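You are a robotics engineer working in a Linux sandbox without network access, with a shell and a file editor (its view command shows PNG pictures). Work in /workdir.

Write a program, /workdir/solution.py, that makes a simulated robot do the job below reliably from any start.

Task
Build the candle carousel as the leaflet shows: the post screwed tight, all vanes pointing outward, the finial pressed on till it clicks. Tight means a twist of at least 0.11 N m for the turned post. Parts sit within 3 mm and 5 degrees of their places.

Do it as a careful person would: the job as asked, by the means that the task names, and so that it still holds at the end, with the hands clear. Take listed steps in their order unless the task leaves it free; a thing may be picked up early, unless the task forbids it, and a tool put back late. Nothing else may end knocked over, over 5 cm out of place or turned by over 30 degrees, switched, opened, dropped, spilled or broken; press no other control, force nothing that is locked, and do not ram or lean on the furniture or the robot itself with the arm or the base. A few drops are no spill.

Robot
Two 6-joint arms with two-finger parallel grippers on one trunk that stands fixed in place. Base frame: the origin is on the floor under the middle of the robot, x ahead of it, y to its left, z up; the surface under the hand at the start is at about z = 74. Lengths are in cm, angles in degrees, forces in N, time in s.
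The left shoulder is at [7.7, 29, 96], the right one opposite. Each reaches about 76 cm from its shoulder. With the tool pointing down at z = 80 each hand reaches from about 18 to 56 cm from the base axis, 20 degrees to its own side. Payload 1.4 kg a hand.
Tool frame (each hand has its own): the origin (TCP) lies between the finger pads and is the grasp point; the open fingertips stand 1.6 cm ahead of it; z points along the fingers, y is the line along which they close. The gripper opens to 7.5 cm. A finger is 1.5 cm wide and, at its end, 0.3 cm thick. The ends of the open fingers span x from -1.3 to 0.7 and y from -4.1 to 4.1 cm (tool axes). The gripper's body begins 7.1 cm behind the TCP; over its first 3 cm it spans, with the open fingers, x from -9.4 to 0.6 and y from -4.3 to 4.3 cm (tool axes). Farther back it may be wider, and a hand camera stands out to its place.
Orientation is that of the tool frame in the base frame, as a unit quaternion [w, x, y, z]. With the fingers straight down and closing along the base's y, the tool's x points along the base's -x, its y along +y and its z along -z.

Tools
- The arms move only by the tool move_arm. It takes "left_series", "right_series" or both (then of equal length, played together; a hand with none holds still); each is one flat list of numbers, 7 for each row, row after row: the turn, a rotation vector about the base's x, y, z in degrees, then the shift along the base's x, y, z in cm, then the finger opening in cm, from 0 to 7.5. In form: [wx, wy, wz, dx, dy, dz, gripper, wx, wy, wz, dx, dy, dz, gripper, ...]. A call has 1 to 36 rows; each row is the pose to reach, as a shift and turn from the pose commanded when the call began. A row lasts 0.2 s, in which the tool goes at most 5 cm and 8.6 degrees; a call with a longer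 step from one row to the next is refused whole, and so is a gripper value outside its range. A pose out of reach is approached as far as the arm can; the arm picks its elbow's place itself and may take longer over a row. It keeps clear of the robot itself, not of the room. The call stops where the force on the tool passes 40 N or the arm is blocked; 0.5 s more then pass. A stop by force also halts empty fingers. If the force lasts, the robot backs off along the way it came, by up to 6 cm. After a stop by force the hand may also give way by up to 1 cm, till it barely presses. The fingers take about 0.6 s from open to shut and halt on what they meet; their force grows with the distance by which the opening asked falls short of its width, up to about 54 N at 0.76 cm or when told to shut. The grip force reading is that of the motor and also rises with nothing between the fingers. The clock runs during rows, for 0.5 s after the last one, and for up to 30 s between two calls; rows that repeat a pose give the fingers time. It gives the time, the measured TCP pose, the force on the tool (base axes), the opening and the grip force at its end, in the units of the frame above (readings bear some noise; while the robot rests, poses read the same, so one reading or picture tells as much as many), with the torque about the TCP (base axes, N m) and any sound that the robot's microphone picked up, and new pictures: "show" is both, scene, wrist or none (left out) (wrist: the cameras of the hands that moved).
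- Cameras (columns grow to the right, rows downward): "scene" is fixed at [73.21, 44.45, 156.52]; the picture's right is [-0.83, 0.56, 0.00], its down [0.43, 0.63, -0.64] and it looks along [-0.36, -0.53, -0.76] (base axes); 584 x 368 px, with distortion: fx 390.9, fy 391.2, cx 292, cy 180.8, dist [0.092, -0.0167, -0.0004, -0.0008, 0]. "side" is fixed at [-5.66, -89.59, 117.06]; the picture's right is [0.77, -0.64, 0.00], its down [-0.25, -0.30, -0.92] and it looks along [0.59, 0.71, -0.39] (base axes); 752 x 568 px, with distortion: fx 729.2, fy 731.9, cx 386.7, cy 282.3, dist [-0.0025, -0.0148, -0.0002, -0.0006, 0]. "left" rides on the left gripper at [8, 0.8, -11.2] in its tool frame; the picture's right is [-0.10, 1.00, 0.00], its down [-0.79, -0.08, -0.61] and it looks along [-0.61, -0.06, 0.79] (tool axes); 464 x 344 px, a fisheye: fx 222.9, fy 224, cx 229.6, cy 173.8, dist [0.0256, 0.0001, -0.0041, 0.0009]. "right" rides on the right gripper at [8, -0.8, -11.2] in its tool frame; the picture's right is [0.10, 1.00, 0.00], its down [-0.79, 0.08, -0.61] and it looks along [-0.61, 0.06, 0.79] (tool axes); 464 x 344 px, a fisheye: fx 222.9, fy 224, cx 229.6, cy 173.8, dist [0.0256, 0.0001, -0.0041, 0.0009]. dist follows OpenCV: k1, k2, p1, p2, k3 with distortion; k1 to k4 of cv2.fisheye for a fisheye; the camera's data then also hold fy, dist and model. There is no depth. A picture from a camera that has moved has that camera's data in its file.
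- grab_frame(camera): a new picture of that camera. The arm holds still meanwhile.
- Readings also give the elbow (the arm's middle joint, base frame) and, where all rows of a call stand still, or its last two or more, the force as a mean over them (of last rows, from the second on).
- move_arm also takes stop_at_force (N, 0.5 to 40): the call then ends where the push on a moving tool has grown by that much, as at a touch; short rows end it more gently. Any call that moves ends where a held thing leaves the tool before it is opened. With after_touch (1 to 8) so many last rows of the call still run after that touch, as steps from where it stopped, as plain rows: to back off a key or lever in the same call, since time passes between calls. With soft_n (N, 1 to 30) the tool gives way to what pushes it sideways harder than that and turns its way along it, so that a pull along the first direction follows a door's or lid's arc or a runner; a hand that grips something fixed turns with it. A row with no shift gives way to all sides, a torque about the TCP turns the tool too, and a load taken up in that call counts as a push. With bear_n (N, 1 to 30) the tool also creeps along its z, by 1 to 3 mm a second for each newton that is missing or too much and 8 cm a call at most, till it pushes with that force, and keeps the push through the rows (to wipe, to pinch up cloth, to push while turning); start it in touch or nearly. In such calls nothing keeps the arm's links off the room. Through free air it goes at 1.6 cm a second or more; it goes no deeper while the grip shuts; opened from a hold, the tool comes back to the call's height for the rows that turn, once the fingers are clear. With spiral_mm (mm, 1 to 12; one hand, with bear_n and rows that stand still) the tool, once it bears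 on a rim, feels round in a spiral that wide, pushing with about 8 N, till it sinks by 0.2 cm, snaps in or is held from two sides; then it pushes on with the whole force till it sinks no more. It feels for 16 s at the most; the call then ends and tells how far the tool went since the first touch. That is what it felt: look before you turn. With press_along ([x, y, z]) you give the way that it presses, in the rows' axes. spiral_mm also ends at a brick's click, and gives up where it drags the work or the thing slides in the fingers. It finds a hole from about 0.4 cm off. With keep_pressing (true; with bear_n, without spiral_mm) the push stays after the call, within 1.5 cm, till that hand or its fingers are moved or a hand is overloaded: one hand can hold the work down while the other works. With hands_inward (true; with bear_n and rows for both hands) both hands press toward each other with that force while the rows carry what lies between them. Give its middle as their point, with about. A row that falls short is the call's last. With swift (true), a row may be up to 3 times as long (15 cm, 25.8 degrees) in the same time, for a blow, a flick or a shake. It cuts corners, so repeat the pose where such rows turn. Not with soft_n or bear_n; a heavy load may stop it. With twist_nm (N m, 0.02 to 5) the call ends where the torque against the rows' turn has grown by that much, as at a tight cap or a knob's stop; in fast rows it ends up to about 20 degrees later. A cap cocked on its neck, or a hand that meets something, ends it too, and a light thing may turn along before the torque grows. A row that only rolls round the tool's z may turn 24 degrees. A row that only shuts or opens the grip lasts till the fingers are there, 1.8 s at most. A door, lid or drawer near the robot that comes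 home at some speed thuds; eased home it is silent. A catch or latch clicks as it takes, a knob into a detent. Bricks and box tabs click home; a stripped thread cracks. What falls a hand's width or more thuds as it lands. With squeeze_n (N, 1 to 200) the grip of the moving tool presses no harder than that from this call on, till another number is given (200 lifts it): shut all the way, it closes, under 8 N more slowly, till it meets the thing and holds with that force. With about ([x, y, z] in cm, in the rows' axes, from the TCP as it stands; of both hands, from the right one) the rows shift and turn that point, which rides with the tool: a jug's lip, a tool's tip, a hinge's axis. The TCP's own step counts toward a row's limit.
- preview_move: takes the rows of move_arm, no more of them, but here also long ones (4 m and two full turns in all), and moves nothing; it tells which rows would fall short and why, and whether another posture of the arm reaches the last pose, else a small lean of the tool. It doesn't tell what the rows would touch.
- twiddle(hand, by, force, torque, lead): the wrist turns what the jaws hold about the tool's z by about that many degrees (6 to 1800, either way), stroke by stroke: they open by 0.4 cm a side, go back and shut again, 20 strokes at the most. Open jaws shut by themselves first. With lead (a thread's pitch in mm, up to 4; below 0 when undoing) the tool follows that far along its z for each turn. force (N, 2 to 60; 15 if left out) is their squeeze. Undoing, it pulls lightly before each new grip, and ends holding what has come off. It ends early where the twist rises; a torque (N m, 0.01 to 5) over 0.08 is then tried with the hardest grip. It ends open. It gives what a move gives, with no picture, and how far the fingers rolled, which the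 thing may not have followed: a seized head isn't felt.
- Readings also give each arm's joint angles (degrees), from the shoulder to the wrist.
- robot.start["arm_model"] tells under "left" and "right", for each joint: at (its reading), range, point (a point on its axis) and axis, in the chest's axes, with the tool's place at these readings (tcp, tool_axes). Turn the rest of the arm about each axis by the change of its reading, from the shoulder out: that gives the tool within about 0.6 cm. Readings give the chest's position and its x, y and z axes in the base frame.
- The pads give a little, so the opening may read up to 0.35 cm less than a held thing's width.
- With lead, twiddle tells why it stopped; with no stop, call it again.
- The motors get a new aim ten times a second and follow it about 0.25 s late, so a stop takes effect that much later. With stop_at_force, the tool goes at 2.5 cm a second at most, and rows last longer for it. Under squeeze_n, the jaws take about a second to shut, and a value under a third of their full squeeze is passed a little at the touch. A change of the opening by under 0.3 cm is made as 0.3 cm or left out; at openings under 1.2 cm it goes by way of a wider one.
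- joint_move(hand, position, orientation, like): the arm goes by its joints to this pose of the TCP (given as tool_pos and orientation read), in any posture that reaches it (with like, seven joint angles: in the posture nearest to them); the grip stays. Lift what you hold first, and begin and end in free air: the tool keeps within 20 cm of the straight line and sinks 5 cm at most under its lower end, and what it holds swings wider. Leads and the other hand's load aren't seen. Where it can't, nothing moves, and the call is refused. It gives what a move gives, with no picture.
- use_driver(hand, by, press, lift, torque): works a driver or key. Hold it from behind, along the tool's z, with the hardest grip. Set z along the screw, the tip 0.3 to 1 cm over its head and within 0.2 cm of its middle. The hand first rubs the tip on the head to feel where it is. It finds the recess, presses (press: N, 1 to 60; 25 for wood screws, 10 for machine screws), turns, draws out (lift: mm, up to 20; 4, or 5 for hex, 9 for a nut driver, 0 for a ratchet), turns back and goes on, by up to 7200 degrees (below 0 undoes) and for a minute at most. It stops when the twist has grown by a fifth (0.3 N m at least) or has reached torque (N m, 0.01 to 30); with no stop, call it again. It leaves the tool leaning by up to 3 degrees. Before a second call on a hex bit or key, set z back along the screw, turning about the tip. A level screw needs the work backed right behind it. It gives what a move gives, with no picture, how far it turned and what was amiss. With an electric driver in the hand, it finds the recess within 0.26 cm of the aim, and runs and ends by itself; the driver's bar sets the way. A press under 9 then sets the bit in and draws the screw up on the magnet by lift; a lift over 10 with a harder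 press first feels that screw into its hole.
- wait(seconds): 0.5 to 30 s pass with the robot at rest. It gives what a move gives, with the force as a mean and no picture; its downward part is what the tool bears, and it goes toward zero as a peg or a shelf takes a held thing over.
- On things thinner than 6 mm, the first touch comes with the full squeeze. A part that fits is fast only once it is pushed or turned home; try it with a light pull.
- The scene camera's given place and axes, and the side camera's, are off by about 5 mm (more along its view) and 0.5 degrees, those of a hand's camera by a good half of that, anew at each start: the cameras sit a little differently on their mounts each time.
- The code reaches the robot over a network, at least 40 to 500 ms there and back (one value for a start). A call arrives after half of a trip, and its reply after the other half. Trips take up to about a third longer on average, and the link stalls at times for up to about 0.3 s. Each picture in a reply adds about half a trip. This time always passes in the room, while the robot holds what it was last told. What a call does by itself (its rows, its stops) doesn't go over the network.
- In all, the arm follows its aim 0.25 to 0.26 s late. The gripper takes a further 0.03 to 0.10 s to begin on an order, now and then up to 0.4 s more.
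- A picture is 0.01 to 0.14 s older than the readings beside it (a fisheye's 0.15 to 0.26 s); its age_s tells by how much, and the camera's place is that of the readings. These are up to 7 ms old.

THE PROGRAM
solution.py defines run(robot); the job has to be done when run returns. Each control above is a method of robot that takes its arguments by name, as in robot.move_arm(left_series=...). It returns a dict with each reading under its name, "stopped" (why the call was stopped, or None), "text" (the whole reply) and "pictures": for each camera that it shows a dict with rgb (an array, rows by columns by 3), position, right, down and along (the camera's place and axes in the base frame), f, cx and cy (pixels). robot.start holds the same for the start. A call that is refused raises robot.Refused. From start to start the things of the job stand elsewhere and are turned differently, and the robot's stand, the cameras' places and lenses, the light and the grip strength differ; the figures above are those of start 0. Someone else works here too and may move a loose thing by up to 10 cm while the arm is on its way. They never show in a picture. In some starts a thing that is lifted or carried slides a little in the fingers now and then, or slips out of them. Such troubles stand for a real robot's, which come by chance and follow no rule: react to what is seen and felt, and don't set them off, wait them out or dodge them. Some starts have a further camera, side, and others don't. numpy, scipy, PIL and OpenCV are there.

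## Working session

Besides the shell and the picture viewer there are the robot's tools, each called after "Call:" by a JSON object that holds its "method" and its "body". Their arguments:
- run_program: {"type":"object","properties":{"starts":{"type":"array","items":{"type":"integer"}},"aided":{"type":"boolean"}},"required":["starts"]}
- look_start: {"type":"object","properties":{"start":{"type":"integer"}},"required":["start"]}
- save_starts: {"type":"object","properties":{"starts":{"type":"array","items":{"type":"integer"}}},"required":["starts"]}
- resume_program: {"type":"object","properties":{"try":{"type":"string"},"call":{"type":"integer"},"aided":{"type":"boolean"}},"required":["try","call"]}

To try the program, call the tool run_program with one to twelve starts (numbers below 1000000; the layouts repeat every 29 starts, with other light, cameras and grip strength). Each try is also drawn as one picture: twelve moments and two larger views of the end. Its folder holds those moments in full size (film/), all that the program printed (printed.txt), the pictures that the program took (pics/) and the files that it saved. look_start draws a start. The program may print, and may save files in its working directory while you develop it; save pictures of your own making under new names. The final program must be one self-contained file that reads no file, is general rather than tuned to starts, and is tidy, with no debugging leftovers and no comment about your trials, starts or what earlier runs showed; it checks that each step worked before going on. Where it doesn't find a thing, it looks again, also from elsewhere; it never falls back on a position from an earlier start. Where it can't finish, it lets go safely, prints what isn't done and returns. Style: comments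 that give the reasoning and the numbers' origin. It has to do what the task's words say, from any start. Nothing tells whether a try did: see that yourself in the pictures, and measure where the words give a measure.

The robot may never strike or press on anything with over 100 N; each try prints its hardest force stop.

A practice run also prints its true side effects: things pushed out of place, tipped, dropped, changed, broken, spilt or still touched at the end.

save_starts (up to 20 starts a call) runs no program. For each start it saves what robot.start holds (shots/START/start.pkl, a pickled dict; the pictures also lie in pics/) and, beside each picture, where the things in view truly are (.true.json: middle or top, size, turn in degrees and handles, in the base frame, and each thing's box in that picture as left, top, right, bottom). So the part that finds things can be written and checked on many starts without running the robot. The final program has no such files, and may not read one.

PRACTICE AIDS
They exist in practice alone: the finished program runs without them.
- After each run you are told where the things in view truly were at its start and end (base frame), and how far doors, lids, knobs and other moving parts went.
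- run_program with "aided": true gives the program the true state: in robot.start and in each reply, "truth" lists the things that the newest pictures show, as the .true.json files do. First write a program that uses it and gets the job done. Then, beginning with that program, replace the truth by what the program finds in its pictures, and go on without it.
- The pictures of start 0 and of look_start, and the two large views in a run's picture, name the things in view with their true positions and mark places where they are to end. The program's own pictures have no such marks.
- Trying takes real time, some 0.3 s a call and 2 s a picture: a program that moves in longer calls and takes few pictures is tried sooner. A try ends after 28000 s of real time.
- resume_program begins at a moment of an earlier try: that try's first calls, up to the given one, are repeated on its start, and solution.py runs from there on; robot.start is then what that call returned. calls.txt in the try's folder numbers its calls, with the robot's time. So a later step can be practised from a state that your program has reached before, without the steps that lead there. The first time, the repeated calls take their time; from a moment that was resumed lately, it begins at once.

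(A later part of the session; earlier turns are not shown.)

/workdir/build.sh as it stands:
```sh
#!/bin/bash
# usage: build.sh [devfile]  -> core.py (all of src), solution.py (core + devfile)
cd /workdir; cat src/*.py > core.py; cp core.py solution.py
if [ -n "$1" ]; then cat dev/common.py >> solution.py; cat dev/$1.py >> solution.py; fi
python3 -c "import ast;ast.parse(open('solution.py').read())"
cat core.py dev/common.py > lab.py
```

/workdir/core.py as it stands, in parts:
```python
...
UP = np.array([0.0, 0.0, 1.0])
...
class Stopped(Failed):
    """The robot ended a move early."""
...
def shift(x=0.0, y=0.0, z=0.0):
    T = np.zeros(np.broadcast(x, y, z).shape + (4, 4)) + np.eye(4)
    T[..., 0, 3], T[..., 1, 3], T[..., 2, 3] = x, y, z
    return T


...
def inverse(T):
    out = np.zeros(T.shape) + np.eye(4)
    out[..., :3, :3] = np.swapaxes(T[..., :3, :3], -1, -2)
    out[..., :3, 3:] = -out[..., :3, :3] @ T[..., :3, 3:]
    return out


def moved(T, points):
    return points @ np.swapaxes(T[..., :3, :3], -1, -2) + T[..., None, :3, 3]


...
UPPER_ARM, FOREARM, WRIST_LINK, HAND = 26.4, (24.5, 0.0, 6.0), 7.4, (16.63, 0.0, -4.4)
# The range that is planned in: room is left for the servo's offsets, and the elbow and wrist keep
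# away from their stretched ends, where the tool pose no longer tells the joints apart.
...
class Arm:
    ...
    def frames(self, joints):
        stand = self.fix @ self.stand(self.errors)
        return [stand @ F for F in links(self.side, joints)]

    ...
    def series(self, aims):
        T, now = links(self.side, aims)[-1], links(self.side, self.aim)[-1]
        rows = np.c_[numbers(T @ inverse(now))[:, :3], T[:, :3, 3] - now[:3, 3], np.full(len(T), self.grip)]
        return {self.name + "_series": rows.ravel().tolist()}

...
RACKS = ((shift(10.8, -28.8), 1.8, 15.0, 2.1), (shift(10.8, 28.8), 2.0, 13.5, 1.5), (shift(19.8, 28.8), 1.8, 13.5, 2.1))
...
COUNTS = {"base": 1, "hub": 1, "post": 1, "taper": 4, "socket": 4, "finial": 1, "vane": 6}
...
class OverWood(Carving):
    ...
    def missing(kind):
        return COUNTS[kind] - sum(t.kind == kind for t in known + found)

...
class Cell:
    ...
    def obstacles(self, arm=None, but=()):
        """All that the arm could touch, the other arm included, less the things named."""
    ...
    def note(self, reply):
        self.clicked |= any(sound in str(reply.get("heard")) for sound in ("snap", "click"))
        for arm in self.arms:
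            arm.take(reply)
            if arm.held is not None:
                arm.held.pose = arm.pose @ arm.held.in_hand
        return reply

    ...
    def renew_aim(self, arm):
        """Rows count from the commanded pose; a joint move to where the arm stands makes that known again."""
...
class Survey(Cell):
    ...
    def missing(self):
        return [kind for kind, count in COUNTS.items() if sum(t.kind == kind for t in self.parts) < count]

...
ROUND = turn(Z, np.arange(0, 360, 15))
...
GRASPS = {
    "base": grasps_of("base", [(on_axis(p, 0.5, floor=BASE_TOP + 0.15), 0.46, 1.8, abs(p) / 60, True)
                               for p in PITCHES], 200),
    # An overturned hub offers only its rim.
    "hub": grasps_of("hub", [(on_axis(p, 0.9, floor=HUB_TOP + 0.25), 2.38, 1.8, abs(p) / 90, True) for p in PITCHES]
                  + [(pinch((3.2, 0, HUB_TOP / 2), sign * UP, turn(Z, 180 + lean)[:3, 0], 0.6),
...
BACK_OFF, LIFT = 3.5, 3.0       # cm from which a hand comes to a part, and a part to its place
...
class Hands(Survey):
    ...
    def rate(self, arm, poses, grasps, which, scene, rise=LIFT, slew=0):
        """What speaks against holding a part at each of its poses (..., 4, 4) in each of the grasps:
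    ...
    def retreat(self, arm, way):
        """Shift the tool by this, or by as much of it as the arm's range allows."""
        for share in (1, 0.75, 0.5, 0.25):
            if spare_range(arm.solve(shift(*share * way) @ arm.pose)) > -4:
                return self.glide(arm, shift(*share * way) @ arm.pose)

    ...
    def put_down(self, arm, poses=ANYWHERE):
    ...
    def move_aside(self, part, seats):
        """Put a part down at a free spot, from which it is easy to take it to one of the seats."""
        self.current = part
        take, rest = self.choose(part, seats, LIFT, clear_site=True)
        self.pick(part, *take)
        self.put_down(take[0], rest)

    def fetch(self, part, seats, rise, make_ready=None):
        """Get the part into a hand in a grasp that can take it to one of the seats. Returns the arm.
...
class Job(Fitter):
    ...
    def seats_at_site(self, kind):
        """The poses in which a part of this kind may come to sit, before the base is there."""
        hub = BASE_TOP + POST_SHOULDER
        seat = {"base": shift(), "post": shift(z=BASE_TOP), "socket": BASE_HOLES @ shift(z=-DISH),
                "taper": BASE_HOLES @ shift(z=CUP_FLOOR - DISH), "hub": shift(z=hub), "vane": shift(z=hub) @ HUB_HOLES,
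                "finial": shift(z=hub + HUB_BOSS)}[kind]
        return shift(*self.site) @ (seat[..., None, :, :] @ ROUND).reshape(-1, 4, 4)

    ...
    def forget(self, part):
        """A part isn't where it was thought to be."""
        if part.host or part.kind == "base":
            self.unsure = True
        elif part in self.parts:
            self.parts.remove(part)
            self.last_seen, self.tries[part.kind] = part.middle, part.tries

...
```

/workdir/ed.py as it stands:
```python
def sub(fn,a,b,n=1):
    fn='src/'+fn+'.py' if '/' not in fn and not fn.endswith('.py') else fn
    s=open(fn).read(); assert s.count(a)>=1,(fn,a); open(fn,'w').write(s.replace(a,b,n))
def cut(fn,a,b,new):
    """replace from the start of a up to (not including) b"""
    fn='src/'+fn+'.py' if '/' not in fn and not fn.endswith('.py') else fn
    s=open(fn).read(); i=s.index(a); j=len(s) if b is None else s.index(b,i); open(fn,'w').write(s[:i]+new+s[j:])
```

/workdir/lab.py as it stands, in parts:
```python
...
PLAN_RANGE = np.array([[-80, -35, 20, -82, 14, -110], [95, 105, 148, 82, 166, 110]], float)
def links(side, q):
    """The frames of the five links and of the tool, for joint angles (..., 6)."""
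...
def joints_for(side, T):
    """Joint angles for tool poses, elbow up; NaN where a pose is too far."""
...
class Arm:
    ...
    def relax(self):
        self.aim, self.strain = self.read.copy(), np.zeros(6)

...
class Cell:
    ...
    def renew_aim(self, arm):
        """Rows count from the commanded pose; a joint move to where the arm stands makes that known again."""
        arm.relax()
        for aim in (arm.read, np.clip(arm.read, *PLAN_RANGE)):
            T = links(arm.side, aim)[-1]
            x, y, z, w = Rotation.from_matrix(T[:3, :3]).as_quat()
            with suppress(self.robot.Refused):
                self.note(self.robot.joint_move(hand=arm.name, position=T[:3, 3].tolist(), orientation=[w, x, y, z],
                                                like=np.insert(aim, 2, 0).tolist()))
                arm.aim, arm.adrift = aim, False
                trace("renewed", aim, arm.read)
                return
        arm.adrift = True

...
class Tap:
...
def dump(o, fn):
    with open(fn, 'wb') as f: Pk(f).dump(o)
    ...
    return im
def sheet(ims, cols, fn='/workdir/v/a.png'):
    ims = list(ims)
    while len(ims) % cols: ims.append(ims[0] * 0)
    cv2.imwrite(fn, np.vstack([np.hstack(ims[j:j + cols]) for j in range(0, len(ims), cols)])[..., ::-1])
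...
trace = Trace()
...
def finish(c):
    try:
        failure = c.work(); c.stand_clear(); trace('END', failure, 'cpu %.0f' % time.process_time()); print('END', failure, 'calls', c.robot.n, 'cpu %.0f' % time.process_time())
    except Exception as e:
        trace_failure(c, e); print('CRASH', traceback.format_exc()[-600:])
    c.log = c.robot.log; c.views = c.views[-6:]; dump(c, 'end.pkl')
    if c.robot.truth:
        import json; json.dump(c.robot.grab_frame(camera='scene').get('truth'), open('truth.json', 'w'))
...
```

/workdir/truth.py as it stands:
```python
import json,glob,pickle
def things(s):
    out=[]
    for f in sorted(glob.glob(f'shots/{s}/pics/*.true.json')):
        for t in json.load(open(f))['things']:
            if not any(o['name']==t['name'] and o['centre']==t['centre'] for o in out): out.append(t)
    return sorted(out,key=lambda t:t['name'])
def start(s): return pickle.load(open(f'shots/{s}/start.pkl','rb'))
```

```bash
cd /workdir; export OMP_NUM_THREADS=1; cat > /tmp/e.py <<'E'
import sys; sys.path.insert(0,'/workdir')
from ed import *
sub('60_cell','''        """Rows count from the commanded pose; a joint move to where the arm stands makes that known again."""
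        arm.relax()
        for aim in (arm.read, np.clip(arm.read, *PLAN_RANGE)):
''','''        """Rows count from the commanded pose; a joint move to where the arm stands makes that known again.
        It also brings back an elbow that has snapped through its stretched position."""
        arm.relax()
        for aim in (joints_for(arm.side, links(arm.side, arm.read)[-1]), np.clip(arm.read, *PLAN_RANGE)):
''')
E
python3 /tmp/e.py; ./build.sh drop; python3 - <<'E'
import sys; sys.path.insert(0,'/workdir')
from lab import *
rng=np.random.default_rng(0)
q=rng.uniform(PLAN_RANGE[0]-6,PLAN_RANGE[1]+8,(20000,6))
for s in (1,-1):
    r=joints_for(s,links(s,q)[-1]); bad=~(np.abs(r-q).max(1)<1e-4); print(bad.mean()); print(q[bad][:6],r[bad][:6])
print(joints_for(1,links(1,np.array([64.9,87.8,5.5,41.6,105.9,58.]))[-1]))
E
sleep 400; cat /tmp/a.txt /tmp/b.txt | wc -l;  cat /tmp/a.txt /tmp/b.txt | grep "DIFF\|GONE\|Error\|Warn" | cut -c1-250
```

```text
0.06785
[[ 34.39   0.55  19.82 -85.06 143.    97.58]
 [ 21.86 -26.55  69.58 -74.87  87.04 -15.72]
 [-68.09 -40.25  59.85  88.35  51.94  78.38]
 [ 93.58 -36.3   23.39 -83.05 118.55 -64.47]
 [ -3.02 112.28 135.9   22.52  40.19  44.97]
 [ 27.27 -36.64  62.25 -87.96  88.1   26.27]] [[-145.61     nan     nan     nan   37.    -82.42]
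 [-158.14  -32.38   68.52   -4.29   92.96  164.28]
 [ 111.91  -12.22   65.56 -161.3   128.06 -101.62]
 [ -86.42   11.4    47.04   37.53   61.45  115.53]
 [ 176.98  140.15  133.52  175.63  139.81 -135.03]
 [-152.73  -17.36   66.08   13.63   91.9  -153.73]]
0.06785
[[ 34.39   0.55  19.82 -85.06 143.    97.58]
 [ 21.86 -26.55  69.58 -74.87  87.04 -15.72]
 [-68.09 -40.25  59.85  88.35  51.94  78.38]
 [ 93.58 -36.3   23.39 -83.05 118.55 -64.47]
 [ -3.02 112.28 135.9   22.52  40.19  44.97]
 [ 27.27 -36.64  62.25 -87.96  88.1   26.27]] [[-145.61     nan     nan     nan   37.    -82.42]
 [-158.14  -32.38   68.52   -4.29   92.96  164.28]
 [ 111.91  -12.22   65.56 -161.3   128.06 -101.62]
 [ -86.42   11.4    47.04   37.53   61.45  115.53]
 [ 176.98  140.15  133.52  175.63  139.81 -135.03]
 [-152.73  -17.36   66.08   13.63   91.9  -153.73]]
[ 64.9   79.73  22.02  33.15 105.9   58.  ]
188
165/k301.pkl t 3 ['socket'] old 0 new 1 DIFF [('vane', [51.0, -47.0, 75.0], 66, 1.1), ('socket', [46.0, -50.0, 76.0], 53, 1.0)] GONE [('vane', [46.0, -48.0, 75.0], 6.2)]
165/k348.pkl t 5 ['socket'] old 0 new 1 DIFF [('vane', [51.0, -47.0, 75.0], 67, 1.1), ('socket', [46.0, -50.0, 76.0], 56, 1.1)] GONE [('vane', [46.0, -48.0, 75.0], 6.2)]
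165/k438.pkl t 5 ['socket'] old 1 new 1  [('vane', [51.0, -47.0, 75.0], 67, 1.1), ('socket', [46.0, -50.0, 76.0], 51, 1.0)] GONE [('vane', [46.0, -48.0, 75.0], 6.2)]
166/k2988.pkl t 5 ['vane'] old 1 new 1  [('vane', [53.0, -38.0, 75.0], 90, 0.7), ('vane', [47.0, -29.0, 75.0], 151, 0.8)] GONE [('vane', [52.0, -38.0, 76.0], 0.7)]
167/k1513.pkl t 7 ['hub'] old 1 new 1  [('vane', [42.0, -49.0, 75.0], 84, 0.4), ('hub', [67.0, -25.0, 76.0], 143, 0.4)] GONE [('vane', [46.0, -41.0, 75.0], 8.5)]
167/k1615.pkl t 3 ['vane'] old 1 new 1  [('vane', [42.0, -48.0, 75.0], 83, 0.4), ('vane', [42.0, -56.0, 75.0], 97, 1.5)] GONE [('vane', [46.0, -41.0, 75.0], 8.3)]
167/k1915.pkl t 2 ['vane'] old 1 new 1  [('vane', [41.0, -56.0, 75.0], 84, 0.5), ('vane', [47.0, -54.0, 75.0], 83, 0.4)] GONE [('vane', [46.0, -41.0, 75.0], 12.7)]
168/k563.pkl t 9 ['taper'] old 1 new 0 DIFF [('taper', [50.0, 36.0, 75.0], 88, 0.4)] GONE [('vane', [53.0, 10.0, 77.0], 14.6)]
168/k642.pkl t 12 ['taper'] old 1 new 0 DIFF [('taper', [38.0, 17.0, 75.0], 94, 0.3), ('taper', [40.0, 12.0, 75.0], 93, 0.3)] GONE [('vane', [53.0, 10.0, 77.0], 14.4), ('taper', [39.0, 12.0, 77.0], 0.8)]
165/k364.pkl t 6 ['socket'] old 0 new 1 DIFF [('vane', [51.0, -47.0, 75.0], 68, 1.1), ('socket', [46.0, -50.0, 76.0], 52, 1.0)] GONE [('vane', [46.0, -48.0, 75.0], 6.2)]
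165/k860.pkl t 1 ['vane'] old 1 new 1  [('vane', [43.0, -57.0, 75.0], 83, 1.1), ('vane', [51.0, -47.0, 75.0], 68, 1.1)] GONE [('vane', [46.0, -48.0, 75.0], 6.2)]
166/k2594.pkl t 4 ['vane'] old 1 new 1  [('vane', [54.0, -22.0, 75.0], 83, 0.9), ('finial', [61.0, -43.0, 75.0], 101, -1.0)] GONE [('finial', [62.0, -43.0, 75.0], -1.0)]
166/k3102.pkl t 9 ['vane'] old 1 new 0 DIFF [('vane', [56.0, -39.0, 75.0], 37, 0.7)] GONE [('vane', [53.0, -38.0, 75.0], 0.3)]
167/k1812.pkl t 6 ['vane'] old 1 new 1  [('vane', [31.0, -52.0, 75.0], 81, 0.5), ('vane', [41.0, -56.0, 75.0], 75, 0.5)] GONE [('vane', [46.0, -41.0, 75.0], 8.3)]
167/k642.pkl t 10 ['taper'] old 0 new 1 DIFF [('taper', [44.0, 8.0, 77.0], 90, 0.4)]  []
168/k526.pkl t 12 ['taper'] old 1 new 0 DIFF [('taper', [39.0, 12.0, 77.0], 1, 0.3)] GONE [('vane', [53.0, 10.0, 77.0], 14.6)]
168/k596.pkl t 9 ['taper'] old 1 new 0 DIFF [('taper', [54.0, 31.0, 75.0], 92, 0.4)] GONE [('vane', [53.0, 10.0, 77.0], 14.6)]
168/k720.pkl t 12 ['taper'] old 1 new 0 DIFF [('taper', [40.0, 17.0, 75.0], 92, 0.4), ('taper', [40.0, 12.0, 75.0], 91, 0.3)] GONE [('vane', [53.0, 10.0, 77.0], 14.4), ('taper', [39.0, 12.0, 77.0], 0.6)]
168/k985.pkl t 9 ['taper'] old 1 new 0 DIFF [('taper', [40.0, 12.0, 75.0], 92, 0.4)] GONE [('vane', [53.0, 10.0, 77.0], 14.4)]
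```

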